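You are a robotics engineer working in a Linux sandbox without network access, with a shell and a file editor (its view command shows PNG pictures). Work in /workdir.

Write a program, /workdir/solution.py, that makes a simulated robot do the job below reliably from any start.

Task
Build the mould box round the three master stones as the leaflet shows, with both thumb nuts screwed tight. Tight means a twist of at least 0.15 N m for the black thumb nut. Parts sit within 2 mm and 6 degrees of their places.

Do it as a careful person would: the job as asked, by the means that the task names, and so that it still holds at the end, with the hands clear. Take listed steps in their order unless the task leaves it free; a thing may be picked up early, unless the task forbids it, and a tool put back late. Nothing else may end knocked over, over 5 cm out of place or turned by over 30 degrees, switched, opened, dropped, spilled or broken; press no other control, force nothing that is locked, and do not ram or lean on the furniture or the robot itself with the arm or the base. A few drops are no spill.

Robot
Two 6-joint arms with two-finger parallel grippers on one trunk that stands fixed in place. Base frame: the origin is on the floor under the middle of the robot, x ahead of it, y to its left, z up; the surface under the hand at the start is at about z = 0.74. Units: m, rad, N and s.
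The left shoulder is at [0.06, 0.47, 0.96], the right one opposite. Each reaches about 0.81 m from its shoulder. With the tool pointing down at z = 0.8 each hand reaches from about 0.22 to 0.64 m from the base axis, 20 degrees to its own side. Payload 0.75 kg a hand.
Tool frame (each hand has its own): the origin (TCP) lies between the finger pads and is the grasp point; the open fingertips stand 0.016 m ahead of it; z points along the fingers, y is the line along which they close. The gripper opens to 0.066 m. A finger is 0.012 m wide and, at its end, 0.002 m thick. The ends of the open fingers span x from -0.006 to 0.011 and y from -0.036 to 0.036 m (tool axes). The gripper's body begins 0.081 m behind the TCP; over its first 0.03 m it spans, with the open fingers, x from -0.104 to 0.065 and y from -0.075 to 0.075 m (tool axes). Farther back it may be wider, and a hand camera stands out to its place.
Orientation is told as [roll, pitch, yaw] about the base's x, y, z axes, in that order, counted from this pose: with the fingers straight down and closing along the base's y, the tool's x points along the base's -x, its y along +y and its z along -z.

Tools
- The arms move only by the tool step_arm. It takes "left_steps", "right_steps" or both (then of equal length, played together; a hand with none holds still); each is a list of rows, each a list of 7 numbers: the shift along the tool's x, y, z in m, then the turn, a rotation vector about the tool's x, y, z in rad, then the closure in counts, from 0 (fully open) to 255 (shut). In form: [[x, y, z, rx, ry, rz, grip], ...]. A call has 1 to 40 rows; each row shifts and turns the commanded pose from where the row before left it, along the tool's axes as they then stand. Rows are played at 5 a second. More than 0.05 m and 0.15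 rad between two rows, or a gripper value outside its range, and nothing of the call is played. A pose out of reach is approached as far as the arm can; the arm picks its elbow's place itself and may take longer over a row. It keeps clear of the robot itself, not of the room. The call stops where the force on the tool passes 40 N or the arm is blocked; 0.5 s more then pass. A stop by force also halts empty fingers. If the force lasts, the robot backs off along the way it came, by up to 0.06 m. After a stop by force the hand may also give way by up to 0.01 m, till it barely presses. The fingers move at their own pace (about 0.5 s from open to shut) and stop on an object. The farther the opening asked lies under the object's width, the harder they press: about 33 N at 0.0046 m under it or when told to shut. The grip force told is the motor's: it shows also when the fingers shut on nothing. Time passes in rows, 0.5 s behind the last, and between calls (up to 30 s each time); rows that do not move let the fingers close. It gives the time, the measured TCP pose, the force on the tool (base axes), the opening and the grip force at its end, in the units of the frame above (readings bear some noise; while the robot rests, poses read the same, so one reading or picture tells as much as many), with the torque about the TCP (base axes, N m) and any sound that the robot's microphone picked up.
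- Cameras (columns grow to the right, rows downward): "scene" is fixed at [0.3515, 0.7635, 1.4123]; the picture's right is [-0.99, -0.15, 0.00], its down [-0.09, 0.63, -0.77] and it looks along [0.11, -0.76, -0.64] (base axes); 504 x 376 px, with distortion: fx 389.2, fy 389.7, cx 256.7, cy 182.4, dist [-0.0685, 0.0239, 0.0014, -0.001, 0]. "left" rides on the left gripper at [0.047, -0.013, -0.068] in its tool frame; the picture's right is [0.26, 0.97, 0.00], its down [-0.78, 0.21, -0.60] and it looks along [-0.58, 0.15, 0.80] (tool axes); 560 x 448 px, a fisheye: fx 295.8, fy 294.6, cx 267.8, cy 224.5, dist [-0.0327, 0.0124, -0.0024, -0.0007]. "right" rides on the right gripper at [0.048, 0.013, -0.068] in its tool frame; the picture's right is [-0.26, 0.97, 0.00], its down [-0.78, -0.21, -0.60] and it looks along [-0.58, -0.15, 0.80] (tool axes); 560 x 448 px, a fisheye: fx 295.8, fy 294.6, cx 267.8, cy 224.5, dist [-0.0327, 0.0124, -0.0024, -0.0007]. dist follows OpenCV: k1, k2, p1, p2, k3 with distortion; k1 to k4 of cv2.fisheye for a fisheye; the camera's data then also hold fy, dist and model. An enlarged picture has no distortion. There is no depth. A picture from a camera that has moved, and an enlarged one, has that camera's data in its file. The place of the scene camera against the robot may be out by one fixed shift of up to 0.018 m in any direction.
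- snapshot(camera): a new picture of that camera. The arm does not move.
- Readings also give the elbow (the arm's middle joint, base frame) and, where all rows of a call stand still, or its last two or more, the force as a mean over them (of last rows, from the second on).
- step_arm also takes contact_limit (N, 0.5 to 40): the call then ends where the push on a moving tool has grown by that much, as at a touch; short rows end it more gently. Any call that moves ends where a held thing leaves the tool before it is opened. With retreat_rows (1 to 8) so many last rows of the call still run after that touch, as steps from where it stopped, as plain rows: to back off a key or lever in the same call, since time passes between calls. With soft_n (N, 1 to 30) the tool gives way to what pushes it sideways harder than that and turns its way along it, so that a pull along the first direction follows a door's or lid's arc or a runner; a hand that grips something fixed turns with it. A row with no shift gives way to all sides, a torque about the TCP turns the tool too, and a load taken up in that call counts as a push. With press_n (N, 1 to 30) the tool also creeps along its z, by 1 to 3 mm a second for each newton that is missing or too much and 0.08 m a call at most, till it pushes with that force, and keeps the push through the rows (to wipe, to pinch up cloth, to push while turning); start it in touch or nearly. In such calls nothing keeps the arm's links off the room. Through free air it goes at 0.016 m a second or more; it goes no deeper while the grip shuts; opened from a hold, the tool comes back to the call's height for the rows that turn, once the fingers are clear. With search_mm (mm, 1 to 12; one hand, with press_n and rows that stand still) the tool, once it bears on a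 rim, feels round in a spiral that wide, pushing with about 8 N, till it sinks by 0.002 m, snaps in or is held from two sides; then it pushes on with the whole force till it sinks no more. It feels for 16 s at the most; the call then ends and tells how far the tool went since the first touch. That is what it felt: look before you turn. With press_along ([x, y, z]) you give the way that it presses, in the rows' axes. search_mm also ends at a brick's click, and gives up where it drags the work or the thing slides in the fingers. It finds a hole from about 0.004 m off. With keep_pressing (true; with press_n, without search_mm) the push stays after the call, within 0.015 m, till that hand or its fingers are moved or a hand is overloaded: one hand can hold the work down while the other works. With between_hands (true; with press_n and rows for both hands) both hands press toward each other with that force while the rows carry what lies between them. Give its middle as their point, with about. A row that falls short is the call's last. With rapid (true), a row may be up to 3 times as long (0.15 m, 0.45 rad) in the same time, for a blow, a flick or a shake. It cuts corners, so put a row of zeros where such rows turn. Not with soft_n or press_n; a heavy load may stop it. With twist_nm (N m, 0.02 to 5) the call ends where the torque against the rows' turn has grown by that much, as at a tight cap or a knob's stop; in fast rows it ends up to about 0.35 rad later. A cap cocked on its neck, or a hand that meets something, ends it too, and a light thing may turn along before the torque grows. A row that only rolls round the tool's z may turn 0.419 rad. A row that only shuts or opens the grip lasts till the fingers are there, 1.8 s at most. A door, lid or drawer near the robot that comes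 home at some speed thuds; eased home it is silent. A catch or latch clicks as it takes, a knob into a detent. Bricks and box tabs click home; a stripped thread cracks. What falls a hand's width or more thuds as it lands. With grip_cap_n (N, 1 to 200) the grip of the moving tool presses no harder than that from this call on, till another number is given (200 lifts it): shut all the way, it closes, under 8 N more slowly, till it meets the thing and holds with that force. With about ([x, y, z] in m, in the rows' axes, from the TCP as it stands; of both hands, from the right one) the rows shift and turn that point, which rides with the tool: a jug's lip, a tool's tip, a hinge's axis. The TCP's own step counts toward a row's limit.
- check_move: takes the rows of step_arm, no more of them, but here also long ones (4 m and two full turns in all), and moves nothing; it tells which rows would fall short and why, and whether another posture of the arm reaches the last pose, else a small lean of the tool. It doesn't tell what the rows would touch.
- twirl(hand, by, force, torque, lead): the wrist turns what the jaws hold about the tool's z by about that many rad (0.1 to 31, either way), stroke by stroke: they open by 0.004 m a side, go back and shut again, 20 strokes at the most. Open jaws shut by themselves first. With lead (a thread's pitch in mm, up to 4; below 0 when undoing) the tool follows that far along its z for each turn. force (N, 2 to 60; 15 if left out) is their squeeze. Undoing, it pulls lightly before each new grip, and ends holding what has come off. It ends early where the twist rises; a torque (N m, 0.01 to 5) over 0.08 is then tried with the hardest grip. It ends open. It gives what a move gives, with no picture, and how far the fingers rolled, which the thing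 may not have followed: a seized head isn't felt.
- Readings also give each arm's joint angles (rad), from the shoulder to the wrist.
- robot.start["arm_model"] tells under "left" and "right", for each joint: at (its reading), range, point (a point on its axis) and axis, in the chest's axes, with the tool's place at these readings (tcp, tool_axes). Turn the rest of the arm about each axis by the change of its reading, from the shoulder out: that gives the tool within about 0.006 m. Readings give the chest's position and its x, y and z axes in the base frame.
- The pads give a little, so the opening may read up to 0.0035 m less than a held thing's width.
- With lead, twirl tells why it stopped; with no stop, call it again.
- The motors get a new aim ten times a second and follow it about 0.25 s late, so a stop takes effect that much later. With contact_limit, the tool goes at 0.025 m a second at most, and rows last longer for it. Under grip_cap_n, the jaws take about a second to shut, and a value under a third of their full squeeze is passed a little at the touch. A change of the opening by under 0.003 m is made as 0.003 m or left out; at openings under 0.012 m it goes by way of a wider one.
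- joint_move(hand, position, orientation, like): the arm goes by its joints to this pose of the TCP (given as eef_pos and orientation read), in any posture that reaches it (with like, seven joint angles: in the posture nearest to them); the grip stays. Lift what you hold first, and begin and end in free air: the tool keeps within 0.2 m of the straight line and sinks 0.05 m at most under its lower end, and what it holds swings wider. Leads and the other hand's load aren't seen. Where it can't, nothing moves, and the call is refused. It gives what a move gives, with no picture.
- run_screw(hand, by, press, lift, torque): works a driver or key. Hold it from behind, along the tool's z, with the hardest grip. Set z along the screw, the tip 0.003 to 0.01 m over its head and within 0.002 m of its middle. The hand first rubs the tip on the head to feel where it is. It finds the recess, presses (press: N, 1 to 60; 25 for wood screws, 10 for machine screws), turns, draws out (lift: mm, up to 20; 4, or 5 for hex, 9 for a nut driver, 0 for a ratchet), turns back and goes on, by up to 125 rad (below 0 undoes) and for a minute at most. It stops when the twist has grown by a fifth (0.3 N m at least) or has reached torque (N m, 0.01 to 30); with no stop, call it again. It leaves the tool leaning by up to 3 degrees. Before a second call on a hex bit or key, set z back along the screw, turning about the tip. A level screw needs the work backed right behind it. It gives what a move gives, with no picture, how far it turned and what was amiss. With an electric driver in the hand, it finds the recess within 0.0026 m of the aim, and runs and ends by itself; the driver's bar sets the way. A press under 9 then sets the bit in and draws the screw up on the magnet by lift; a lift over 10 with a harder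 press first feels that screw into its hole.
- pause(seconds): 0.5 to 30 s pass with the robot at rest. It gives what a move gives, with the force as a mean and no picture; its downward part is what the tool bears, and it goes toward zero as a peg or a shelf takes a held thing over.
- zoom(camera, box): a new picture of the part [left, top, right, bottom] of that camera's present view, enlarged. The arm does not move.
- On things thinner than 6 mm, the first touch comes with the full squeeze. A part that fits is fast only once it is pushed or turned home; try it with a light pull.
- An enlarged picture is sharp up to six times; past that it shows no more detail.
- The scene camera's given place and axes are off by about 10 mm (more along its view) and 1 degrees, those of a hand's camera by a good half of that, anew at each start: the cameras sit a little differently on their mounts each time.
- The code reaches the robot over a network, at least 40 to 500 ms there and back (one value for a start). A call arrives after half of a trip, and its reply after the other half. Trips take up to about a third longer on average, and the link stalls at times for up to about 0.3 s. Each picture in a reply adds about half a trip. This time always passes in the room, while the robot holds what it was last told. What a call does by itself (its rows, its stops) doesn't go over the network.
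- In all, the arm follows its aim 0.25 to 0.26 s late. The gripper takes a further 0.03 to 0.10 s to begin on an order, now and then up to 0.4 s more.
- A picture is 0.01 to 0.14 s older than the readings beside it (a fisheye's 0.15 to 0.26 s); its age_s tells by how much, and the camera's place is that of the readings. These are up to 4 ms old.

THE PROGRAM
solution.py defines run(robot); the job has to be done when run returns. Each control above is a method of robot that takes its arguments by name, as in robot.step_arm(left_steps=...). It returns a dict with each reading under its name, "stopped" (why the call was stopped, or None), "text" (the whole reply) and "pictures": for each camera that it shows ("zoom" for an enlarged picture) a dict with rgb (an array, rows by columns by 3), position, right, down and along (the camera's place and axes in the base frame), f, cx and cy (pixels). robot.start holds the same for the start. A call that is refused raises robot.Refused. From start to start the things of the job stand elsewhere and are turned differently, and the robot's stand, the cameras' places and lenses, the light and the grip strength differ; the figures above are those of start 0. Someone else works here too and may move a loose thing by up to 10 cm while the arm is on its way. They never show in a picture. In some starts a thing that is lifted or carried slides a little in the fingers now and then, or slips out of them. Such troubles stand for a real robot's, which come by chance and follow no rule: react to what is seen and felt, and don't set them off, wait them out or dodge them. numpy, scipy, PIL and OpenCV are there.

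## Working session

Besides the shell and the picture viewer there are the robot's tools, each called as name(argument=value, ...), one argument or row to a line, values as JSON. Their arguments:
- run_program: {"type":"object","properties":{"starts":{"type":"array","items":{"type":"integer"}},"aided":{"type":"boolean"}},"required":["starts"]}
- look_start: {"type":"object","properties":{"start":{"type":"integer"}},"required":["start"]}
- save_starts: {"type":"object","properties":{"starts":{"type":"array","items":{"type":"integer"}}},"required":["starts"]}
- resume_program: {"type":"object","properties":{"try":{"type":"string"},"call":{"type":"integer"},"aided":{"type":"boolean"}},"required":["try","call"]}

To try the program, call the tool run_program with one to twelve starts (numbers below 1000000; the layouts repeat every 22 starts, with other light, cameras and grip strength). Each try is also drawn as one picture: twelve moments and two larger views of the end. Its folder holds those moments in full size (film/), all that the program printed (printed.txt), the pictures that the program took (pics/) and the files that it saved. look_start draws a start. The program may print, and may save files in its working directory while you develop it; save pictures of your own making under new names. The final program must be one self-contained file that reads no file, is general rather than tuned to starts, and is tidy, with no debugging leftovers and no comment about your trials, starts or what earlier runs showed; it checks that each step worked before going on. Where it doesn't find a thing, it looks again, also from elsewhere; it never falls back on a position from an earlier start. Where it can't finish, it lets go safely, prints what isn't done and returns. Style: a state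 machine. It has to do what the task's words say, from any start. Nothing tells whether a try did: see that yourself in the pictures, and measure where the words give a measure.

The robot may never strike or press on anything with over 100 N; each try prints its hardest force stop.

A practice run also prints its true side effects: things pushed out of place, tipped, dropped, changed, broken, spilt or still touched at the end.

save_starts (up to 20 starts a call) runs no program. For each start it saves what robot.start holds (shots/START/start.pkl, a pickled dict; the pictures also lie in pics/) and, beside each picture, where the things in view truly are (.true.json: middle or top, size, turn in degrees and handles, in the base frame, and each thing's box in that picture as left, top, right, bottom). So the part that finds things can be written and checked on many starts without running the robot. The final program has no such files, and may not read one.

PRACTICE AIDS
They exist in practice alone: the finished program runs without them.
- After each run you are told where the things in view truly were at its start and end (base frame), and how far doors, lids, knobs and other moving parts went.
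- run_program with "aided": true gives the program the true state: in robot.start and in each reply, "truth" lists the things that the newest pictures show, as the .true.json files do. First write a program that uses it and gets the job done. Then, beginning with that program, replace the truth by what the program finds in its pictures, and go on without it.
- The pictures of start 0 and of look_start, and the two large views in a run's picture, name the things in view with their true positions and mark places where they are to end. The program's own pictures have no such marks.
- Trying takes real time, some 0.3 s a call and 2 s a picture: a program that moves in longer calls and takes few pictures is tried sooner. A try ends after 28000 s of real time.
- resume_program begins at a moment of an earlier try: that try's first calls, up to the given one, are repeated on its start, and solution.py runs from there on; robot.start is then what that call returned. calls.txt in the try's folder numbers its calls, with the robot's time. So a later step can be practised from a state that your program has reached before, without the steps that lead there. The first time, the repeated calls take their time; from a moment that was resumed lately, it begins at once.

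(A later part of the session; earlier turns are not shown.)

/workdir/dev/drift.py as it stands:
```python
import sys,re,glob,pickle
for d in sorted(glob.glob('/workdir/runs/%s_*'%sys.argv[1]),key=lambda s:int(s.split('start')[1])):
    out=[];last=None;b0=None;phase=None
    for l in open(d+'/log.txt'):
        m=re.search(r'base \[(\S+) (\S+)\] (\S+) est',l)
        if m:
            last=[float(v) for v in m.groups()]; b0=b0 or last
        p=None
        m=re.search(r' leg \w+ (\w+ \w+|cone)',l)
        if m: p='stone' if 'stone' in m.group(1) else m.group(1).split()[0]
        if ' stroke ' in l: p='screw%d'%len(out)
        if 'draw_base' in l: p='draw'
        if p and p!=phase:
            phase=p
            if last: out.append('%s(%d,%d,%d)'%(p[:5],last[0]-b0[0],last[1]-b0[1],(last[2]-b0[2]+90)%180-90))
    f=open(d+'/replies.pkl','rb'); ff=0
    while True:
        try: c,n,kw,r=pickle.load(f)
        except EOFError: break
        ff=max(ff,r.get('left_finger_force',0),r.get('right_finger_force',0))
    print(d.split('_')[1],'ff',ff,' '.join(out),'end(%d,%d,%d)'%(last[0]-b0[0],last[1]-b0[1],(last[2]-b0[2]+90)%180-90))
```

run_program(
  starts=[50,60,61,62,44,46,48,51,53,54,55,57],
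  aided=true,
)

```text
start 50: the program ran to its end; ended at 1903 s after 1112 calls; force stops 0; side effects: none; picture: runs/032_start50/film.png
truly, at the start (base frame, m): oval master stone middle [0.59, -0.435, 0.758], turned -92.0 degrees; orange sprue cone middle [0.439, 0.105, 0.768], turned 151.0 degrees; round master stone middle [0.453, -0.401, 0.758], turned -91.0 degrees; orange sprue cone middle [0.543, 0.254, 0.768], turned -107.0 degrees; small master stone middle [0.389, -0.079, 0.757], turned 67.0 degrees; orange sprue cone middle [0.619, 0.332, 0.757], turned 178.0 degrees; long white wall middle [0.543, 0.164, 0.774], turned 0.0 degrees; long white wall middle [0.543, 0.209, 0.774], turned 0.0 degrees; teal cross wall middle [0.603, -0.246, 0.771], turned 0.0 degrees; teal cross wall middle [0.603, -0.293, 0.771], turned 0.0 degrees; teal cross wall middle [0.603, -0.34, 0.771], turned 0.0 degrees; teal cross wall middle [0.603, -0.387, 0.771], turned 0.0 degrees; black thumb nut middle [0.406, 0.041, 0.757], turned -10.0 degrees; black thumb nut middle [0.702, 0.308, 0.754], turned 101.0 degrees; casting work board middle [0.543, -0.041, 0.754], turned -90.0 degrees; mould box base middle [0.563, -0.041, 0.785], turned -90.0 degrees
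truly, at the end (base frame, m): oval master stone middle [0.542, 0.037, 0.768], turned 88.0 degrees; orange sprue cone middle [0.533, -0.127, 0.782], turned 88.0 degrees; round master stone middle [0.538, -0.045, 0.768], turned -3.0 degrees; orange sprue cone middle [0.542, 0.037, 0.782], turned -70.0 degrees; small master stone middle [0.534, -0.127, 0.768], turned -92.0 degrees; orange sprue cone middle [0.538, -0.045, 0.782], turned 47.0 degrees; long white wall middle [0.481, -0.042, 0.784], turned -93.0 degrees; long white wall middle [0.593, -0.047, 0.784], turned -93.0 degrees; teal cross wall middle [0.539, -0.003, 0.786], turned -3.0 degrees; teal cross wall middle [0.543, 0.079, 0.786], turned -3.0 degrees; teal cross wall middle [0.535, -0.086, 0.786], turned -3.0 degrees; teal cross wall middle [0.531, -0.168, 0.786], turned -3.0 degrees; black thumb nut middle [0.53, -0.18, 0.817], turned -77.0 degrees; black thumb nut middle [0.544, 0.089, 0.817], turned 112.0 degrees
The mould box is built and both nuts are tight.
calls 1112 t 1903.1 real 3133 seated 14 setbacks 0

start 60: the program ran to its end; ended at 1975 s after 1144 calls; force stops 0; side effects: none; picture: runs/032_start60/film.png
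truly, at the start (base frame, m): oval master stone middle [0.457, -0.395, 0.758], turned -101.0 degrees; orange sprue cone middle [0.538, 0.235, 0.768], turned 37.0 degrees; round master stone middle [0.4, -0.515, 0.758], turned -147.0 degrees; orange sprue cone middle [0.546, 0.193, 0.768], turned -144.0 degrees; small master stone middle [0.427, -0.31, 0.758], turned 161.0 degrees; orange sprue cone middle [0.453, -0.013, 0.768], turned -41.0 degrees; long white wall middle [0.543, 0.064, 0.774], turned 0.0 degrees; long white wall middle [0.543, 0.109, 0.774], turned 0.0 degrees; teal cross wall middle [0.603, -0.346, 0.771], turned 0.0 degrees; teal cross wall middle [0.603, -0.393, 0.771], turned 0.0 degrees; teal cross wall middle [0.603, -0.44, 0.771], turned 0.0 degrees; teal cross wall middle [0.603, -0.487, 0.771], turned 0.0 degrees; black thumb nut middle [0.478, 0.236, 0.757], turned -47.0 degrees; black thumb nut middle [0.387, -0.127, 0.755], turned 143.0 degrees; casting work board middle [0.543, -0.141, 0.754], turned -90.0 degrees; mould box base middle [0.563, -0.141, 0.785], turned -90.0 degrees
truly, at the end (base frame, m): oval master stone middle [0.532, -0.082, 0.768], turned -90.0 degrees; orange sprue cone middle [0.532, -0.164, 0.782], turned 128.0 degrees; round master stone middle [0.532, -0.164, 0.768], turned -38.0 degrees; orange sprue cone middle [0.532, -0.082, 0.782], turned 176.0 degrees; orange sprue cone middle [0.532, -0.245, 0.782], turned -57.0 degrees; long white wall middle [0.588, -0.163, 0.784], turned 90.0 degrees; long white wall middle [0.476, -0.164, 0.784], turned -90.0 degrees; teal cross wall middle [0.532, -0.041, 0.786], turned 0.0 degrees; teal cross wall middle [0.532, -0.205, 0.786], turned 0.0 degrees; teal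 cross wall middle [0.533, -0.287, 0.786], turned 1.0 degrees; teal cross wall middle [0.532, -0.123, 0.786], turned 0.0 degrees; black thumb nut middle [0.532, -0.029, 0.817], turned -30.0 degrees; black thumb nut middle [0.532, -0.298, 0.817], turned -74.0 degrees; mould box base middle [0.532, -0.164, 0.785], turned -90.0 degrees
Setback: the long wall doesn't go in
The mould box is built and both nuts are tight.
calls 1144 t 1974.8 real 3552 seated 14 setbacks 1

start 61: the program ran to its end; ended at 690 s after 316 calls; force stops 0; side effects: none; picture: runs/032_start61/film.png
truly, at the start (base frame, m): oval master stone middle [0.458, -0.281, 0.758], turned -86.0 degrees; orange sprue cone middle [0.534, 0.394, 0.768], turned -18.0 degrees; round master stone middle [0.418, -0.069, 0.758], turned 67.0 degrees; orange sprue cone middle [0.7, 0.333, 0.759], turned -165.0 degrees; small master stone middle [0.429, 0.112, 0.758], turned 29.0 degrees; orange sprue cone middle [0.692, 0.126, 0.768], turned 124.0 degrees; long white wall middle [0.543, 0.214, 0.774], turned 0.0 degrees; long white wall middle [0.543, 0.259, 0.774], turned 0.0 degrees; teal cross wall middle [0.603, -0.196, 0.771], turned 0.0 degrees; teal cross wall middle [0.603, -0.243, 0.771], turned 0.0 degrees; teal cross wall middle [0.603, -0.29, 0.771], turned 0.0 degrees; teal cross wall middle [0.603, -0.337, 0.771], turned 0.0 degrees; black thumb nut middle [0.477, 0.395, 0.757], turned 109.0 degrees; black thumb nut middle [0.388, 0.341, 0.755], turned -128.0 degrees; casting work board middle [0.543, 0.009, 0.754], turned -90.0 degrees; mould box base middle [0.563, 0.009, 0.785], turned -90.0 degrees
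truly, at the end (base frame, m): oval master stone middle [0.536, 0.107, 0.768], turned 90.0 degrees; orange sprue cone middle [0.536, 0.107, 0.782], turned -18.0 degrees; round master stone middle [0.536, 0.025, 0.768], turned 65.0 degrees; orange sprue cone middle [0.536, 0.025, 0.782], turned 166.0 degrees; small master stone middle [0.536, -0.057, 0.768], turned -90.0 degrees; orange sprue cone middle [0.692, 0.126, 0.768], turned 124.0 degrees; long white wall middle [0.543, 0.214, 0.774], turned 0.0 degrees; long white wall middle [0.543, 0.259, 0.774], turned 0.0 degrees; teal cross wall middle [0.603, -0.196, 0.771], turned 0.0 degrees; teal cross wall middle [0.603, -0.243, 0.771], turned 0.0 degrees; teal cross wall middle [0.603, -0.29, 0.771], turned 0.0 degrees; teal cross wall middle [0.603, -0.337, 0.771], turned 0.0 degrees; black thumb nut middle [0.477, 0.395, 0.757], turned 109.0 degrees; black thumb nut middle [0.387, 0.341, 0.755], turned -129.0 degrees
Not done: the cone of the small stone is not in place; the far long wall is not in place; the near long wall is not in place; the cross wall 1 is not in place; the cross wall 2 is not in place; the cross wall 3 is not in place; the cross wall 4 is not in place; the left thumb nut is not in place; the right thumb nut is not in place
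calls 316 t 690.1 real 675 seated 5 setbacks 0

start 62: the program ran to its end; ended at 2290 s after 1253 calls; force stops 0; side effects: none; picture: runs/032_start62/film.png
truly, at the start (base frame, m): oval master stone middle [0.395, -0.264, 0.758], turned -102.0 degrees; orange sprue cone middle [0.407, 0.186, 0.768], turned -160.0 degrees; round master stone middle [0.473, -0.421, 0.758], turned -90.0 degrees; orange sprue cone middle [0.689, 0.152, 0.768], turned -14.0 degrees; small master stone middle [0.399, -0.039, 0.758], turned 177.0 degrees; orange sprue cone middle [0.609, 0.233, 0.768], turned 112.0 degrees; long white wall middle [0.543, 0.064, 0.774], turned 0.0 degrees; long white wall middle [0.543, 0.109, 0.774], turned 0.0 degrees; teal cross wall middle [0.603, -0.346, 0.771], turned 0.0 degrees; teal cross wall middle [0.603, -0.393, 0.771], turned 0.0 degrees; teal cross wall middle [0.603, -0.44, 0.771], turned 0.0 degrees; teal cross wall middle [0.603, -0.487, 0.771], turned 0.0 degrees; black thumb nut middle [0.532, 0.24, 0.757], turned -156.0 degrees; black thumb nut middle [0.512, 0.152, 0.757], turned 106.0 degrees; mould box base middle [0.563, -0.141, 0.785], turned -90.0 degrees; casting work board middle [0.543, -0.141, 0.754], turned -90.0 degrees
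truly, at the end (base frame, m): oval master stone middle [0.538, -0.043, 0.768], turned -90.0 degrees; orange sprue cone middle [0.538, -0.043, 0.782], turned -50.0 degrees; round master stone middle [0.537, -0.125, 0.768], turned -10.0 degrees; orange sprue cone middle [0.537, -0.207, 0.782], turned -20.0 degrees; small master stone middle [0.537, -0.207, 0.768], turned 90.0 degrees; orange sprue cone middle [0.537, -0.125, 0.782], turned -179.0 degrees; long white wall middle [0.481, -0.125, 0.784], turned -90.0 degrees; long white wall middle [0.593, -0.126, 0.784], turned -90.0 degrees; teal cross wall middle [0.538, -0.002, 0.786], turned 0.0 degrees; teal cross wall middle [0.537, -0.085, 0.786], turned -1.0 degrees; teal cross wall middle [0.537, -0.166, 0.786], turned 0.0 degrees; teal cross wall middle [0.537, -0.248, 0.786], turned 0.0 degrees; black thumb nut middle [0.538, 0.009, 0.817], turned -157.0 degrees; black thumb nut middle [0.536, -0.26, 0.817], turned 43.0 degrees
The mould box is built and both nuts are tight.
calls 1253 t 2290.2 real 3604 seated 14 setbacks 0

start 44: the program ran to its end; ended at 1584 s after 930 calls; force stops 0; side effects: none; picture: runs/032_start44/film.png
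truly, at the start (base frame, m): oval master stone middle [0.383, -0.349, 0.758], turned -93.0 degrees; orange sprue cone middle [0.37, 0.305, 0.768], turned 78.0 degrees; round master stone middle [0.361, -0.165, 0.758], turned -24.0 degrees; orange sprue cone middle [0.434, 0.355, 0.768], turned -52.0 degrees; small master stone middle [0.37, -0.01, 0.758], turned -32.0 degrees; orange sprue cone middle [0.464, 0.299, 0.768], turned -119.0 degrees; long white wall middle [0.493, 0.214, 0.774], turned 0.0 degrees; long white wall middle [0.493, 0.259, 0.774], turned 0.0 degrees; teal cross wall middle [0.553, -0.196, 0.771], turned 0.0 degrees; teal cross wall middle [0.553, -0.243, 0.771], turned 0.0 degrees; teal cross wall middle [0.553, -0.29, 0.771], turned 0.0 degrees; teal cross wall middle [0.553, -0.337, 0.771], turned 0.0 degrees; black thumb nut middle [0.619, 0.303, 0.757], turned 88.0 degrees; black thumb nut middle [0.626, 0.415, 0.755], turned -162.0 degrees; mould box base middle [0.513, 0.009, 0.785], turned -90.0 degrees; casting work board middle [0.493, 0.009, 0.754], turned -90.0 degrees
truly, at the end (base frame, m): oval master stone middle [0.514, 0.088, 0.768], turned -91.0 degrees; orange sprue cone middle [0.51, -0.076, 0.782], turned 96.0 degrees; round master stone middle [0.512, 0.006, 0.768], turned 35.0 degrees; orange sprue cone middle [0.512, 0.005, 0.782], turned -144.0 degrees; small master stone middle [0.51, -0.076, 0.768], turned -90.0 degrees; orange sprue cone middle [0.514, 0.088, 0.782], turned -140.0 degrees; long white wall middle [0.568, 0.004, 0.784], turned -91.0 degrees; long white wall middle [0.456, 0.007, 0.784], turned -91.0 degrees; teal cross wall middle [0.513, 0.047, 0.786], turned -1.0 degrees; teal cross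 wall middle [0.511, -0.035, 0.786], turned -1.0 degrees; teal cross wall middle [0.515, 0.129, 0.786], turned -1.0 degrees; teal cross wall middle [0.509, -0.117, 0.786], turned -2.0 degrees; black thumb nut middle [0.508, -0.128, 0.817], turned 29.0 degrees; black thumb nut middle [0.515, 0.14, 0.817], turned 72.0 degrees
The mould box is built and both nuts are tight.
calls 930 t 1583.6 real 2662 seated 14 setbacks 0

start 46: the program ran to its end; ended at 1618 s after 891 calls; force stops 0; side effects: none; picture: runs/032_start46/film.png
truly, at the start (base frame, m): oval master stone middle [0.358, -0.381, 0.758], turned -86.0 degrees; orange sprue cone middle [0.367, 0.271, 0.768], turned -34.0 degrees; round master stone middle [0.294, -0.477, 0.758], turned 14.0 degrees; orange sprue cone middle [0.583, -0.04, 0.768], turned 135.0 degrees; small master stone middle [0.285, -0.179, 0.756], turned -152.0 degrees; orange sprue cone middle [0.309, 0.191, 0.768], turned 84.0 degrees; long white wall middle [0.443, 0.114, 0.774], turned 0.0 degrees; long white wall middle [0.443, 0.159, 0.774], turned 0.0 degrees; teal cross wall middle [0.503, -0.296, 0.771], turned 0.0 degrees; teal cross wall middle [0.503, -0.343, 0.771], turned 0.0 degrees; teal cross wall middle [0.503, -0.39, 0.771], turned 0.0 degrees; teal cross wall middle [0.503, -0.437, 0.771], turned 0.0 degrees; black thumb nut middle [0.41, 0.287, 0.757], turned 100.0 degrees; black thumb nut middle [0.284, 0.073, 0.754], turned -16.0 degrees; mould box base middle [0.463, -0.091, 0.785], turned -90.0 degrees; casting work board middle [0.443, -0.091, 0.754], turned -90.0 degrees
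truly, at the end (base frame, m): oval master stone middle [0.462, -0.008, 0.768], turned -89.0 degrees; orange sprue cone middle [0.463, -0.09, 0.782], turned 7.0 degrees; round master stone middle [0.463, -0.09, 0.768], turned 153.0 degrees; orange sprue cone middle [0.465, -0.172, 0.782], turned 87.0 degrees; small master stone middle [0.465, -0.173, 0.768], turned 91.0 degrees; orange sprue cone middle [0.462, -0.008, 0.782], turned 136.0 degrees; long white wall middle [0.407, -0.092, 0.784], turned -89.0 degrees; long white wall middle [0.519, -0.089, 0.784], turned -89.0 degrees; teal cross wall middle [0.461, 0.032, 0.786], turned 1.0 degrees; teal cross wall middle [0.464, -0.132, 0.786], turned 1.0 degrees; teal cross wall middle [0.463, -0.05, 0.786], turned 1.0 degrees; teal cross wall middle [0.466, -0.214, 0.786], turned 1.0 degrees; black thumb nut middle [0.461, 0.044, 0.817], turned 117.0 degrees; black thumb nut middle [0.466, -0.225, 0.817], turned 163.0 degrees; mould box base middle [0.464, -0.09, 0.785], turned -89.0 degrees
The mould box is built and both nuts are tight.
calls 891 t 1618.4 real 2647 seated 14 setbacks 0

start 48: the program ran to its end; ended at 1720 s after 1006 calls; force stops 0; side effects: none; picture: runs/032_start48/film.png
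truly, at the start (base frame, m): oval master stone middle [0.49, -0.388, 0.758], turned -89.0 degrees; orange sprue cone middle [0.581, 0.096, 0.768], turned 64.0 degrees; round master stone middle [0.337, -0.215, 0.758], turned 164.0 degrees; orange sprue cone middle [0.486, 0.303, 0.768], turned -4.0 degrees; small master stone middle [0.29, 0.109, 0.758], turned -86.0 degrees; orange sprue cone middle [0.331, 0.366, 0.768], turned 65.0 degrees; long white wall middle [0.443, 0.214, 0.774], turned 0.0 degrees; long white wall middle [0.443, 0.259, 0.774], turned 0.0 degrees; teal cross wall middle [0.503, -0.196, 0.771], turned 0.0 degrees; teal cross wall middle [0.503, -0.243, 0.771], turned 0.0 degrees; teal cross wall middle [0.503, -0.29, 0.771], turned 0.0 degrees; teal cross wall middle [0.503, -0.337, 0.771], turned 0.0 degrees; black thumb nut middle [0.579, 0.382, 0.757], turned 52.0 degrees; black thumb nut middle [0.431, 0.404, 0.757], turned -155.0 degrees; mould box base middle [0.463, 0.009, 0.785], turned -90.0 degrees; casting work board middle [0.443, 0.009, 0.754], turned -90.0 degrees
truly, at the end (base frame, m): oval master stone middle [0.461, 0.096, 0.768], turned 91.0 degrees; orange sprue cone middle [0.462, -0.067, 0.782], turned -8.0 degrees; round master stone middle [0.461, 0.014, 0.768], turned 113.0 degrees; orange sprue cone middle [0.461, 0.014, 0.782], turned 7.0 degrees; small master stone middle [0.462, -0.067, 0.768], turned 91.0 degrees; orange sprue cone middle [0.462, 0.096, 0.782], turned 46.0 degrees; long white wall middle [0.517, 0.015, 0.784], turned -90.0 degrees; long white wall middle [0.406, 0.015, 0.784], turned -90.0 degrees; teal cross wall middle [0.461, 0.056, 0.786], turned 0.0 degrees; teal cross wall middle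 [0.461, 0.138, 0.786], turned 0.0 degrees; teal cross wall middle [0.463, -0.108, 0.786], turned 1.0 degrees; teal cross wall middle [0.462, -0.026, 0.786], turned 0.0 degrees; black thumb nut middle [0.462, -0.12, 0.817], turned -74.0 degrees; black thumb nut middle [0.461, 0.149, 0.817], turned 145.0 degrees
Setback: the cross wall doesn't go in
The mould box is built and both nuts are tight.
calls 1006 t 1719.8 real 3031 seated 14 setbacks 1

start 51: the program ran to its end; ended at 1649 s after 911 calls; force stops 0; side effects: none; picture: runs/032_start51/film.png
truly, at the start (base frame, m): oval master stone middle [0.326, -0.295, 0.758], turned -108.0 degrees; orange sprue cone middle [0.59, 0.416, 0.759], turned -52.0 degrees; round master stone middle [0.504, -0.395, 0.757], turned 73.0 degrees; orange sprue cone middle [0.457, 0.417, 0.759], turned -82.0 degrees; small master stone middle [0.3, -0.066, 0.758], turned 134.0 degrees; orange sprue cone middle [0.535, 0.317, 0.768], turned -38.0 degrees; long white wall middle [0.443, 0.214, 0.774], turned 0.0 degrees; long white wall middle [0.443, 0.259, 0.774], turned 0.0 degrees; teal cross wall middle [0.503, -0.196, 0.771], turned 0.0 degrees; teal cross wall middle [0.503, -0.243, 0.771], turned 0.0 degrees; teal cross wall middle [0.503, -0.29, 0.771], turned 0.0 degrees; teal cross wall middle [0.503, -0.337, 0.771], turned 0.0 degrees; black thumb nut middle [0.288, 0.069, 0.755], turned 62.0 degrees; black thumb nut middle [0.354, 0.062, 0.757], turned 94.0 degrees; mould box base middle [0.463, 0.009, 0.785], turned -90.0 degrees; casting work board middle [0.443, 0.009, 0.754], turned -90.0 degrees
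truly, at the end (base frame, m): oval master stone middle [0.463, 0.093, 0.768], turned 90.0 degrees; orange sprue cone middle [0.463, 0.011, 0.782], turned -82.0 degrees; round master stone middle [0.463, 0.011, 0.768], turned -166.0 degrees; orange sprue cone middle [0.463, 0.093, 0.782], turned -93.0 degrees; small master stone middle [0.462, -0.071, 0.768], turned -91.0 degrees; orange sprue cone middle [0.462, -0.071, 0.782], turned -9.0 degrees; long white wall middle [0.519, 0.01, 0.784], turned -91.0 degrees; long white wall middle [0.407, 0.011, 0.784], turned -91.0 degrees; teal cross wall middle [0.463, 0.052, 0.786], turned -1.0 degrees; teal cross wall middle [0.462, -0.03, 0.786], turned -1.0 degrees; teal cross wall middle [0.464, 0.134, 0.786], turned -1.0 degrees; teal cross wall middle [0.461, -0.112, 0.786], turned -1.0 degrees; black thumb nut middle [0.461, -0.123, 0.817], turned 157.0 degrees; black thumb nut middle [0.464, 0.146, 0.817], turned 53.0 degrees
The mould box is built and both nuts are tight.
calls 911 t 1648.8 real 2713 seated 14 setbacks 0

start 53: the program ran to its end; ended at 1752 s after 1018 calls; force stops 0; side effects: none; picture: runs/032_start53/film.png
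truly, at the start (base frame, m): oval master stone middle [0.369, -0.323, 0.758], turned 132.0 degrees; orange sprue cone middle [0.427, 0.379, 0.748], turned -9.0 degrees; round master stone middle [0.361, -0.418, 0.758], turned 177.0 degrees; orange sprue cone middle [0.371, 0.014, 0.768], turned 166.0 degrees; small master stone middle [0.345, -0.185, 0.758], turned 95.0 degrees; orange sprue cone middle [0.542, 0.26, 0.768], turned 66.0 degrees; long white wall middle [0.493, 0.164, 0.774], turned 0.0 degrees; long white wall middle [0.493, 0.209, 0.774], turned 0.0 degrees; teal cross wall middle [0.553, -0.246, 0.771], turned 0.0 degrees; teal cross wall middle [0.553, -0.293, 0.771], turned 0.0 degrees; teal cross wall middle [0.553, -0.34, 0.771], turned 0.0 degrees; teal cross wall middle [0.553, -0.387, 0.771], turned 0.0 degrees; black thumb nut middle [0.391, 0.292, 0.757], turned 162.0 degrees; black thumb nut middle [0.638, 0.072, 0.757], turned 70.0 degrees; casting work board middle [0.493, -0.041, 0.754], turned -90.0 degrees; mould box base middle [0.513, -0.041, 0.785], turned -90.0 degrees
truly, at the end (base frame, m): oval master stone middle [0.507, 0.04, 0.768], turned -88.0 degrees; orange sprue cone middle [0.508, -0.042, 0.782], turned -174.0 degrees; round master stone middle [0.508, -0.042, 0.768], turned 126.0 degrees; orange sprue cone middle [0.509, -0.124, 0.782], turned 147.0 degrees; small master stone middle [0.509, -0.124, 0.768], turned 90.0 degrees; orange sprue cone middle [0.507, 0.04, 0.782], turned 46.0 degrees; long white wall middle [0.564, -0.041, 0.784], turned -89.0 degrees; long white wall middle [0.452, -0.042, 0.784], turned -89.0 degrees; teal cross wall middle [0.506, 0.082, 0.786], turned 1.0 degrees; teal cross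 wall middle [0.507, -0.001, 0.786], turned 1.0 degrees; teal cross wall middle [0.51, -0.165, 0.786], turned 1.0 degrees; teal cross wall middle [0.508, -0.083, 0.786], turned 1.0 degrees; black thumb nut middle [0.511, -0.176, 0.817], turned 45.0 degrees; black thumb nut middle [0.506, 0.093, 0.817], turned 130.0 degrees
The mould box is built and both nuts are tight.
calls 1018 t 1752.3 real 2895 seated 14 setbacks 0

start 54: the program ran to its end; ended at 1931 s after 1063 calls; force stops 0; side effects: none; picture: runs/032_start54/film.png
truly, at the start (base frame, m): oval master stone middle [0.358, -0.381, 0.758], turned -86.0 degrees; orange sprue cone middle [0.419, 0.303, 0.768], turned 68.0 degrees; round master stone middle [0.306, -0.497, 0.757], turned -21.0 degrees; orange sprue cone middle [0.46, 0.268, 0.768], turned 103.0 degrees; small master stone middle [0.587, -0.047, 0.758], turned -5.0 degrees; orange sprue cone middle [0.603, 0.079, 0.759], turned 83.0 degrees; long white wall middle [0.443, 0.114, 0.774], turned 0.0 degrees; long white wall middle [0.443, 0.159, 0.774], turned 0.0 degrees; teal cross wall middle [0.503, -0.296, 0.771], turned 0.0 degrees; teal cross wall middle [0.503, -0.343, 0.771], turned 0.0 degrees; teal cross wall middle [0.503, -0.39, 0.771], turned 0.0 degrees; teal cross wall middle [0.503, -0.437, 0.771], turned 0.0 degrees; black thumb nut middle [0.587, 0.278, 0.757], turned -38.0 degrees; black thumb nut middle [0.465, 0.211, 0.757], turned -75.0 degrees; mould box base middle [0.463, -0.091, 0.785], turned -90.0 degrees; casting work board middle [0.443, -0.091, 0.754], turned -90.0 degrees
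truly, at the end (base frame, m): oval master stone middle [0.459, -0.009, 0.768], turned 91.0 degrees; orange sprue cone middle [0.461, -0.174, 0.782], turned 25.0 degrees; round master stone middle [0.46, -0.091, 0.768], turned 105.0 degrees; orange sprue cone middle [0.46, -0.091, 0.782], turned 32.0 degrees; small master stone middle [0.461, -0.173, 0.768], turned -89.0 degrees; orange sprue cone middle [0.459, -0.009, 0.782], turned 64.0 degrees; long white wall middle [0.515, -0.091, 0.784], turned -89.0 degrees; long white wall middle [0.404, -0.092, 0.784], turned -89.0 degrees; teal cross wall middle [0.458, 0.031, 0.786], turned 1.0 degrees; teal cross wall middle [0.461, -0.215, 0.787], turned 1.0 degrees; teal cross wall middle [0.46, -0.133, 0.787], turned 1.0 degrees; teal cross wall middle [0.459, -0.051, 0.786], turned 1.0 degrees; black thumb nut middle [0.458, 0.043, 0.817], turned -116.0 degrees; black thumb nut middle [0.461, -0.226, 0.817], turned -78.0 degrees; mould box base middle [0.46, -0.091, 0.785], turned -89.0 degrees
The mould box is built and both nuts are tight.
calls 1063 t 1931.5 real 2926 seated 14 setbacks 0

start 55: the program ran to its end; ended at 1625 s after 909 calls; force stops 0; side effects: none; picture: runs/032_start55/film.png
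truly, at the start (base frame, m): oval master stone middle [0.32, -0.214, 0.758], turned -113.0 degrees; orange sprue cone middle [0.359, 0.289, 0.768], turned 133.0 degrees; round master stone middle [0.371, -0.363, 0.758], turned -71.0 degrees; orange sprue cone middle [0.47, 0.395, 0.768], turned -34.0 degrees; small master stone middle [0.457, -0.395, 0.757], turned 35.0 degrees; orange sprue cone middle [0.578, 0.073, 0.768], turned 56.0 degrees; long white wall middle [0.443, 0.214, 0.774], turned 0.0 degrees; long white wall middle [0.443, 0.259, 0.774], turned 0.0 degrees; teal cross wall middle [0.503, -0.196, 0.771], turned 0.0 degrees; teal cross wall middle [0.503, -0.243, 0.771], turned 0.0 degrees; teal cross wall middle [0.503, -0.29, 0.771], turned 0.0 degrees; teal cross wall middle [0.503, -0.337, 0.771], turned 0.0 degrees; black thumb nut middle [0.522, 0.374, 0.757], turned -106.0 degrees; black thumb nut middle [0.535, 0.294, 0.757], turned -93.0 degrees; mould box base middle [0.463, 0.009, 0.785], turned -90.0 degrees; casting work board middle [0.443, 0.009, 0.754], turned -90.0 degrees
truly, at the end (base frame, m): oval master stone middle [0.464, 0.089, 0.768], turned 91.0 degrees; orange sprue cone middle [0.464, 0.007, 0.782], turned -176.0 degrees; round master stone middle [0.464, 0.007, 0.768], turned -100.0 degrees; orange sprue cone middle [0.464, 0.088, 0.782], turned -43.0 degrees; small master stone middle [0.463, -0.076, 0.768], turned 90.0 degrees; orange sprue cone middle [0.463, -0.076, 0.782], turned 45.0 degrees; long white wall middle [0.407, 0.007, 0.784], turned -90.0 degrees; long white wall middle [0.52, 0.006, 0.784], turned 90.0 degrees; teal cross wall middle [0.463, 0.048, 0.786], turned 0.0 degrees; teal cross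 wall middle [0.463, -0.034, 0.786], turned 0.0 degrees; teal cross wall middle [0.464, 0.129, 0.786], turned 0.0 degrees; teal cross wall middle [0.463, -0.117, 0.786], turned 0.0 degrees; black thumb nut middle [0.463, -0.128, 0.817], turned 150.0 degrees; black thumb nut middle [0.464, 0.141, 0.817], turned -104.0 degrees
The mould box is built and both nuts are tight.
calls 909 t 1625.2 real 2842 seated 14 setbacks 0

start 57: the program ran to its end; ended at 1759 s after 993 calls; force stops 0; side effects: none; picture: runs/032_start57/film.png
truly, at the start (base frame, m): oval master stone middle [0.347, -0.323, 0.758], turned 163.0 degrees; orange sprue cone middle [0.278, -0.037, 0.752], turned 89.0 degrees; round master stone middle [0.478, -0.494, 0.757], turned 22.0 degrees; orange sprue cone middle [0.314, 0.329, 0.748], turned -138.0 degrees; small master stone middle [0.284, -0.181, 0.756], turned 53.0 degrees; orange sprue cone middle [0.378, 0.315, 0.759], turned -76.0 degrees; long white wall middle [0.443, 0.114, 0.774], turned 0.0 degrees; long white wall middle [0.443, 0.159, 0.774], turned 0.0 degrees; teal cross wall middle [0.503, -0.296, 0.771], turned 0.0 degrees; teal cross wall middle [0.503, -0.343, 0.771], turned 0.0 degrees; teal cross wall middle [0.503, -0.39, 0.771], turned 0.0 degrees; teal cross wall middle [0.503, -0.437, 0.771], turned 0.0 degrees; black thumb nut middle [0.299, 0.234, 0.757], turned -87.0 degrees; black thumb nut middle [0.435, 0.285, 0.757], turned 166.0 degrees; mould box base middle [0.463, -0.091, 0.785], turned -90.0 degrees; casting work board middle [0.443, -0.091, 0.754], turned -90.0 degrees
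truly, at the end (base frame, m): oval master stone middle [0.464, -0.009, 0.768], turned 91.0 degrees; orange sprue cone middle [0.467, -0.174, 0.782], turned 47.0 degrees; round master stone middle [0.466, -0.092, 0.768], turned 144.0 degrees; orange sprue cone middle [0.466, -0.092, 0.782], turned 101.0 degrees; small master stone middle [0.467, -0.174, 0.768], turned -89.0 degrees; orange sprue cone middle [0.464, -0.009, 0.782], turned -65.0 degrees; long white wall middle [0.41, -0.093, 0.784], turned -89.0 degrees; long white wall middle [0.522, -0.091, 0.784], turned -89.0 degrees; teal cross wall middle [0.463, 0.032, 0.786], turned 1.0 degrees; teal cross wall middle [0.468, -0.215, 0.786], turned 1.0 degrees; teal cross wall middle [0.466, -0.133, 0.786], turned 1.0 degrees; teal cross wall middle [0.465, -0.051, 0.786], turned 1.0 degrees; black thumb nut middle [0.468, -0.226, 0.817], turned 163.0 degrees; black thumb nut middle [0.464, 0.043, 0.817], turned 163.0 degrees; mould box base middle [0.466, -0.091, 0.785], turned -89.0 degrees
The mould box is built and both nuts are tight.
calls 993 t 1758.5 real 3007 seated 14 setbacks 0
```

```bash
cd /workdir; python dev/drift.py 032; grep -E "draw|SETBACK|leg |NO WAY|costs cone" runs/032_start61/log.txt | cut -c1-200
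```

```text
start44 ff 33.9 cone(-3,0,0) long(-1,-1,0) cross(-1,-2,0) thumb(-1,-2,0) screw(-1,-2,0) screw(-3,-2,-1) end(-1,-3,-1)
start46 ff 33.8 cone(0,0,0) long(0,0,0) cross(0,-2,0) thumb(0,-2,0) screw(1,-2,0) screw(2,-1,1) end(1,1,1)
start48 ff 33.9 cone(-1,0,0) long(-1,0,0) cross(-1,-1,0) thumb(-1,0,0) screw(-2,-2,0) screw(-1,3,0) end(-2,5,0)
start50 ff 33.8 draw(-2,-1,-1) cone(-2,-1,-1) long(-25,-2,-2) cross(-26,-2,-2) thumb(-26,-1,-2) screw(-25,-2,-2) screw(-26,-3,-3) end(-26,-4,-3)
start51 ff 33.7 cone(0,1,0) long(0,1,0) cross(0,0,0) thumb(0,0,0) screw(0,0,1) screw(1,1,0) end(-1,2,-1)
start53 ff 33.7 cone(-3,-1,0) long(-3,-1,0) cross(-3,-4,0) thumb(-3,-4,0) screw(-2,-4,1) screw(-4,-4,1) end(-5,0,1)
start54 ff 26.9 cone(-1,0,0) long(-2,-1,0) cross(-1,-3,0) thumb(-1,-3,0) screw(-1,-3,0) screw(-2,0,0) end(-3,0,1)
start55 ff 23.0 cone(-2,-1,0) long(-2,-1,0) cross(-1,-2,0) thumb(-1,-2,0) screw(0,-3,0) screw(0,-2,0) end(0,-2,0)
start57 ff 33.7 cone(-1,0,0) long(-1,0,0) cross(1,-4,0) thumb(1,-2,0) screw(1,-2,0) screw(2,1,1) end(3,0,1)
start60 ff 23.7 draw(-3,-1,0) cone(-3,-1,0) long(-27,13,-1) cross(-21,-20,3) thumb(-21,-20,3) screw(-20,-22,2) screw(-28,-24,-1) end(-31,-23,0)
start61 ff 30.0 draw(-3,1,0) cone(-3,1,0) end(-27,16,0)
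start62 ff 33.8 draw(-2,-1,0) cone(-2,-1,0) long(-24,11,-1) cross(-24,13,-1) thumb(-24,13,-1) screw(-24,12,-1) screw(-26,16,0) end(-26,16,0)
75|177 leg right oval stone <464.9 -279.6 757.7 tilt0/-172 yaw4> to None <-1.1 0.0 17.9 tilt160/0 yaw180> 7.06
94|222 leg left small stone <432.9 113.0 757.0 tilt0/24 yaw-61> to None <1.3 0.0 17.9 tilt170/0 yaw180> 11.81
112|264 leg left small stone <434.7 321.4 757.0 tilt0/-160 yaw-60> to None <1.3 0.0 17.9 tilt170/0 yaw180> 7.45
129|296 leg right small stone <437.6 90.7 756.8 tilt0/125 yaw60> to small stone <-5.2 0.0 17.0 tilt142/0 yaw180> 5.66
156|351 leg left oval stone <438.2 9.4 757.3 tilt0/-76 yaw-90> to oval stone <-5.2 0.0 17.0 tilt142/0 yaw180> 4.83
191|429 leg left round stone <422.7 -67.9 757.0 tilt0/143 yaw-30> to round stone <-5.2 0.0 17.0 tilt142/0 yaw180> 4.26
219|477 == draw_base real 429
219|477 draw left <-69.9 59.2 11.8 tilt168/-90 yaw90> 0.60 [-23.4 13.6 0.0]
228|498 drawn [-21.9 12.3 0.3 -0.3 -0.5 0.4] 20.50
229|500 drawn [-24.7 14.7 0.2 -0.1 -0.2 0.3] 20.50
234|511 costs cone [[3.6 3.9 4.9] [3.8 3.8 4.8] [1000.0 1000.0 1000.0]]
234|511 leg left cone <705.6 338.5 758.5 tilt0/-139 yaw-10> to cone of the round stone <-3.4 0.0 23.1 tilt150/0 yaw180> 3.78
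264|568 costs cone [[3.6 3.9 4.9] [3.8 0.0 4.2] [1000.0 1000.0 1000.0]]
264|568 leg left cone <539.2 397.2 767.5 tilt0/-151 yaw-40> to cone of the oval stone <-1.1 0.0 23.4 tilt160/0 yaw180> 3.61
295|627 costs cone [[0.0 3.8 4.8] [3.8 0.0 4.2] [1000.0 1000.0 1000.0]]
295|627 NO WAY <709.6 118.2 751.4 tilt96/-37 yaw130>
298|637 costs cone [[0.0 3.8 4.8] [3.8 0.0 4.2] [1000.0 1000.0 1000.0]]
298|637 NO WAY <706.7 117.3 753.4 tilt93/-44 yaw-148>
304|655 costs cone [[0.0 3.8 4.8] [3.8 0.0 4.2] [1000.0 1000.0 1000.0]]
304|655 NO WAY <709.9 123.9 751.4 tilt98/-17 yaw-119>
310|669 costs cone [[0.0 3.8 4.8] [3.8 0.0 4.2] [5.4 5.4 5.8]]
310|669 leg left cone <696.5 127.9 768.1 tilt0/49 yaw-30> to cone of the small stone <-6.6 0.0 21.7 tilt135/0 yaw180> 5.79
314|675 costs cone [[0.0 3.8 4.8] [3.8 0.0 4.2] [1000.0 1000.0 1000.0]]
314|675 NO WAY <707.2 123.6 751.5 tilt107/-23 yaw-136>
314|675 == withdraw real 668
```

```bash
cd /workdir; grep -E "draw|SETBACK|leg .*wall|NO WAY|stroke|NUT" runs/032_start60/log.txt | cut -c1-200; python dev/W.py 032 long; python dev/W.py 032 cross; python dev/bias.py 032
```

```text
118|191 == draw_base real 180
118|191 draw right <-69.9 45.8 11.8 tilt168/90 yaw-90> 0.13 [-24.2 14.6 0.0]
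126|205 drawn [-19.0 9.7 0.0 -0.1 -0.6 -0.4] 20.50
127|207 drawn [-23.3 15.3 0.2 0.0 -0.6 -0.5] 20.50
265|429 leg left long wall <541.5 110.0 774.0 tilt0/0 yaw0> to near long wall <-66.6 0.0 22.7 tilt135/0 yaw180> 11.88
358|603 SETBACK the long wall doesn't go in
400|678 leg right long wall <541.5 64.9 774.0 tilt0/0 yaw0> to far long wall <-92.6 0.0 22.1 tilt130/0 yaw180> 12.18
426|739 leg right cross wall <602.6 -345.8 771.5 tilt0/0 yaw0> to cross wall 1 <-25.1 0.0 22.4 tilt160/0 yaw180> 4.17
477|822 leg right cross wall <602.9 -487.8 771.5 tilt0/0 yaw0> to cross wall 2 <-22.7 0.0 22.4 tilt170/0 yaw180> 3.54
516|879 leg right cross wall <602.7 -393.1 771.5 tilt0/0 yaw0> to cross wall 3 <-22.7 0.0 22.4 tilt170/0 yaw180> 3.53
562|948 leg right cross wall <602.8 -440.5 771.5 tilt0/0 yaw0> to cross wall 4 <-22.7 0.0 22.4 tilt170/0 yaw180> 3.52
674|1126 stroke right <-1.2 3.4 10.0 tilt180/0 yaw-70> 180.00
871|1506 NUT 6.58 [26.5 24.5 24.5 23.3] True [-0.6 -0.1 -5.2 0.3 -0.2 19.8]
871|1506 stroke right <-0.0 -3.4 10.1 tilt150/90 yaw-90> 90.00
1142|1967 NUT 6.10 [20.5 31.5] True [-0.1 -0.1 -5.0 -0.4 -0.1 -49.7]
1142|1967 == withdraw real 3548
032_start44 @235 l far x-66.6 l45 n2 g0.80 v | @260 l near x-1.1 l20 n2 g0.76 v
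032_start46 @223 l near x-5.2 l38 n2 g0.76 v | @249 r far x-1.1 l20 n2 g0.79 v | @276 l near x-5.2 l38 n2 g0.77 v
032_start48 @261 l far x-5.2 l38 n2 g0.72 v | @289 l near x1.3 l10 n2 g0.74 v
032_start50 @317 l near x-25.2 l38 n5 g0.73 v | @368 r far x-66.6 l45 n2 g0.76 v | @394 l near x-25.2 l38 n3 g0.73 v
032_start51 @223 l far x-25.2 l38 n2 g0.79 v | @251 l near x1.3 l10 n2 g0.78 v
032_start53 @241 l near x-5.2 l38 n2 g0.81 v | @270 r far x-25.2 l38 n2 g0.74 v | @300 l near x-23.4 l30 n2 g0.79 v
032_start54 @383 l near x-5.2 l38 n2 g0.73 v | @408 l far x-67.6 l50 n2 g0.70 v
032_start55 @228 l far x-5.2 l38 n2 g0.72 v | @255 l near x1.3 l10 n2 g0.66 v
032_start57 @246 l near x-5.2 l38 n3 g0.68 v | @284 r far x-1.1 l20 n2 g0.72 v | @313 l near x-5.2 l38 n3 g0.70 v
032_start60 @265 l near x-66.6 l45 n13 g0.73 Xv | @400 r far x-92.6 l50 n2 g0.72 v
032_start61 
032_start62 @350 l near x-67.6 l50 n2 g0.72 v | @378 r far x-5.2 l38 n4 g0.76 v | @427 l near x-67.6 l50 n2 g0.75 v
032_start44 @288 r #3 x-25.1 l20 n5 g0.61 v | @334 r #2 x-74.6 l45 n5 g0.73 v | @376 l #1 x-18.6 l45 n4 g0.78 v | @414 r #3 x-25.1 l20 n5 g0.66 v | @461 r #4 x-22.7 l10 n5 g0.66 v
032_start46 @303 r #1 x-17.2 l38 n5 g0.75 v | @347 r #2 x-22.7 l10 n5 g0.67 v | @393 r #3 x-22.7 l10 n5 g0.70 v | @429 r #4 x-22.7 l10 n5 g0.68 v
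032_start48 @315 r #3 x-25.1 l20 n5 g0.68 v | @359 r #2 x-17.2 l38 n14 g0.69 Xv | @476 l #1 x-17.2 l38 n5 g0.73 v | @517 r #3 x-30.7 l10 n5 g0.72 v | @560 r #4 x-22.7 l10 n5 g0.71 v
032_start50 @430 r #2 x-17.2 l38 n5 g0.68 v | @469 l #1 x-17.2 l38 n5 g0.80 v | @514 r #2 x-17.2 l38 n5 g0.69 v | @563 r #3 x-25.1 l20 n5 g0.68 v | @611 r #4 x-22.7 l10 n5 g0.67 v
032_start51 @279 r #3 x-13.1 l20 n5 g0.52 v | @320 r #2 x-17.2 l38 n5 g0.65 v | @366 l #1 x-17.2 l38 n5 g0.77 v | @412 r #3 x-25.1 l20 n5 g0.60 v | @454 r #4 x-22.7 l10 n5 g0.54 v
032_start53 @328 r #2 x-15.4 l30 n5 g0.58 v | @374 l #1 x-17.2 l38 n5 g0.79 v | @422 r #2 x-15.4 l30 n5 g0.60 v | @470 r #3 x-22.7 l10 n5 g0.58 v | @517 r #4 x-22.7 l10 n5 g0.56 v
032_start54 @438 r #1 x-25.1 l20 n5 g0.68 v | @484 r #2 x-22.7 l10 n5 g0.69 v | @526 r #3 x-22.7 l10 n5 g0.72 v | @571 r #4 x-22.7 l10 n5 g0.74 v
032_start55 @284 r #3 x-13.1 l20 n5 g0.66 v | @327 r #2 x-17.2 l38 n5 g0.77 v | @374 l #1 x-17.2 l38 n5 g0.65 v | @421 r #3 x-25.1 l20 n5 g0.69 v | @462 r #4 x-22.7 l10 n5 g0.68 v
032_start57 @349 r #1 x-17.2 l38 n5 g0.67 v | @395 r #2 x-22.7 l10 n5 g0.58 v | @440 r #3 x-22.7 l10 n5 g0.60 v | @484 r #4 x-22.7 l10 n5 g0.57 v
032_start60 @426 r #1 x-25.1 l20 n6 g0.58 v | @477 r #2 x-22.7 l10 n5 g0.64 v | @516 r #3 x-22.7 l10 n5 g0.60 v | @562 r #4 x-22.7 l10 n5 g0.50 v
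032_start61 
032_start62 @457 r #1 x-27.4 l30 n5 g0.71 v | @504 r #2 x-25.1 l20 n5 g0.70 v | @548 r #3 x-22.7 l10 n6 g0.74 v | @595 r #4 x-22.7 l10 n5 g0.73 v
('cone', 'l', '') 23 held [0.14 0.03 0.54] [0.66 0.45 0.39] released [0.12 0.43 1.16] [0.59 0.55 0.26] tries [ 0  0  0 21  2]
('cone', 'l', 'lying') 3 held [-0.17  0.1   0.66] [0.12 0.12 0.28] released [-0.1   0.53  0.83] [0.22 0.45 0.24] tries [0 0 0 2 0 0 0 0 0 1]
('cone', 'r', '') 5 held [-0.38  0.42  0.94] [0.46 0.33 0.32] released [-0.36  0.28  1.58] [0.45 0.55 0.17] tries [0 0 0 5]
('cone', 'r', 'lying') 5 held [-0.02  0.11  0.99] [0.62 0.43 0.34] released [-0.3   0.02  1.46] [0.38 0.7  0.29] tries [0 0 0 5]
('cross', 'l', '') 6 held [-0.13  0.79  0.29] [0.85 0.34 0.22] released [-0.1   0.38  0.22] [0.84 0.38 0.47] tries [0 0 0 0 1 5]
('cross', 'r', '') 44 held [ 0.1  -0.21  0.24] [0.58 0.61 0.35] released [ 0.03 -0.24  0.33] [0.62 0.52 0.55] tries [ 0  0  0  0  0 41  2  0  0  0  0  0  0  0  1]
('long', 'l', '') 21 held [-0.18  0.01  0.02] [0.48 0.55 0.3 ] released [-0.08  0.19 -0.25] [0.43 0.58 0.25] tries [ 0  0 16  3  0  1  0  0  0  0  0  0  0  1]
('long', 'r', '') 6 held [ 0.23 -0.04 -0.03] [0.21 0.38 0.25] released [ 0.32 -0.18 -0.58] [0.41 0.43 0.16] tries [0 0 5 0 1]
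('stone', 'l', '') 9 held [0.36 0.3  0.05] [0.53 0.2  0.64] released [ 0.24 -0.11 -0.23] [0.5  0.54 0.23] tries [0 0 7 2]
('stone', 'r', '') 27 held [ 0.86  0.17 -0.39] [0.77 0.49 0.49] released [ 0.67  0.17 -0.55] [0.81 0.51 0.46] tries [ 0  0 26  1]
('thumb', 'l', '') 13 held [-0.07  0.64  0.6 ] [0.63 0.38 0.26] released [0.08 0.53 0.9 ] [0.92 0.85 0.24] tries [ 0  0  0 13]
('thumb', 'r', '') 9 held [-0.29 -0.19  0.39] [0.92 0.35 0.24] released [-0.24 -0.4   0.77] [1.2  0.39 0.18] tries [0 0 0 9]
```

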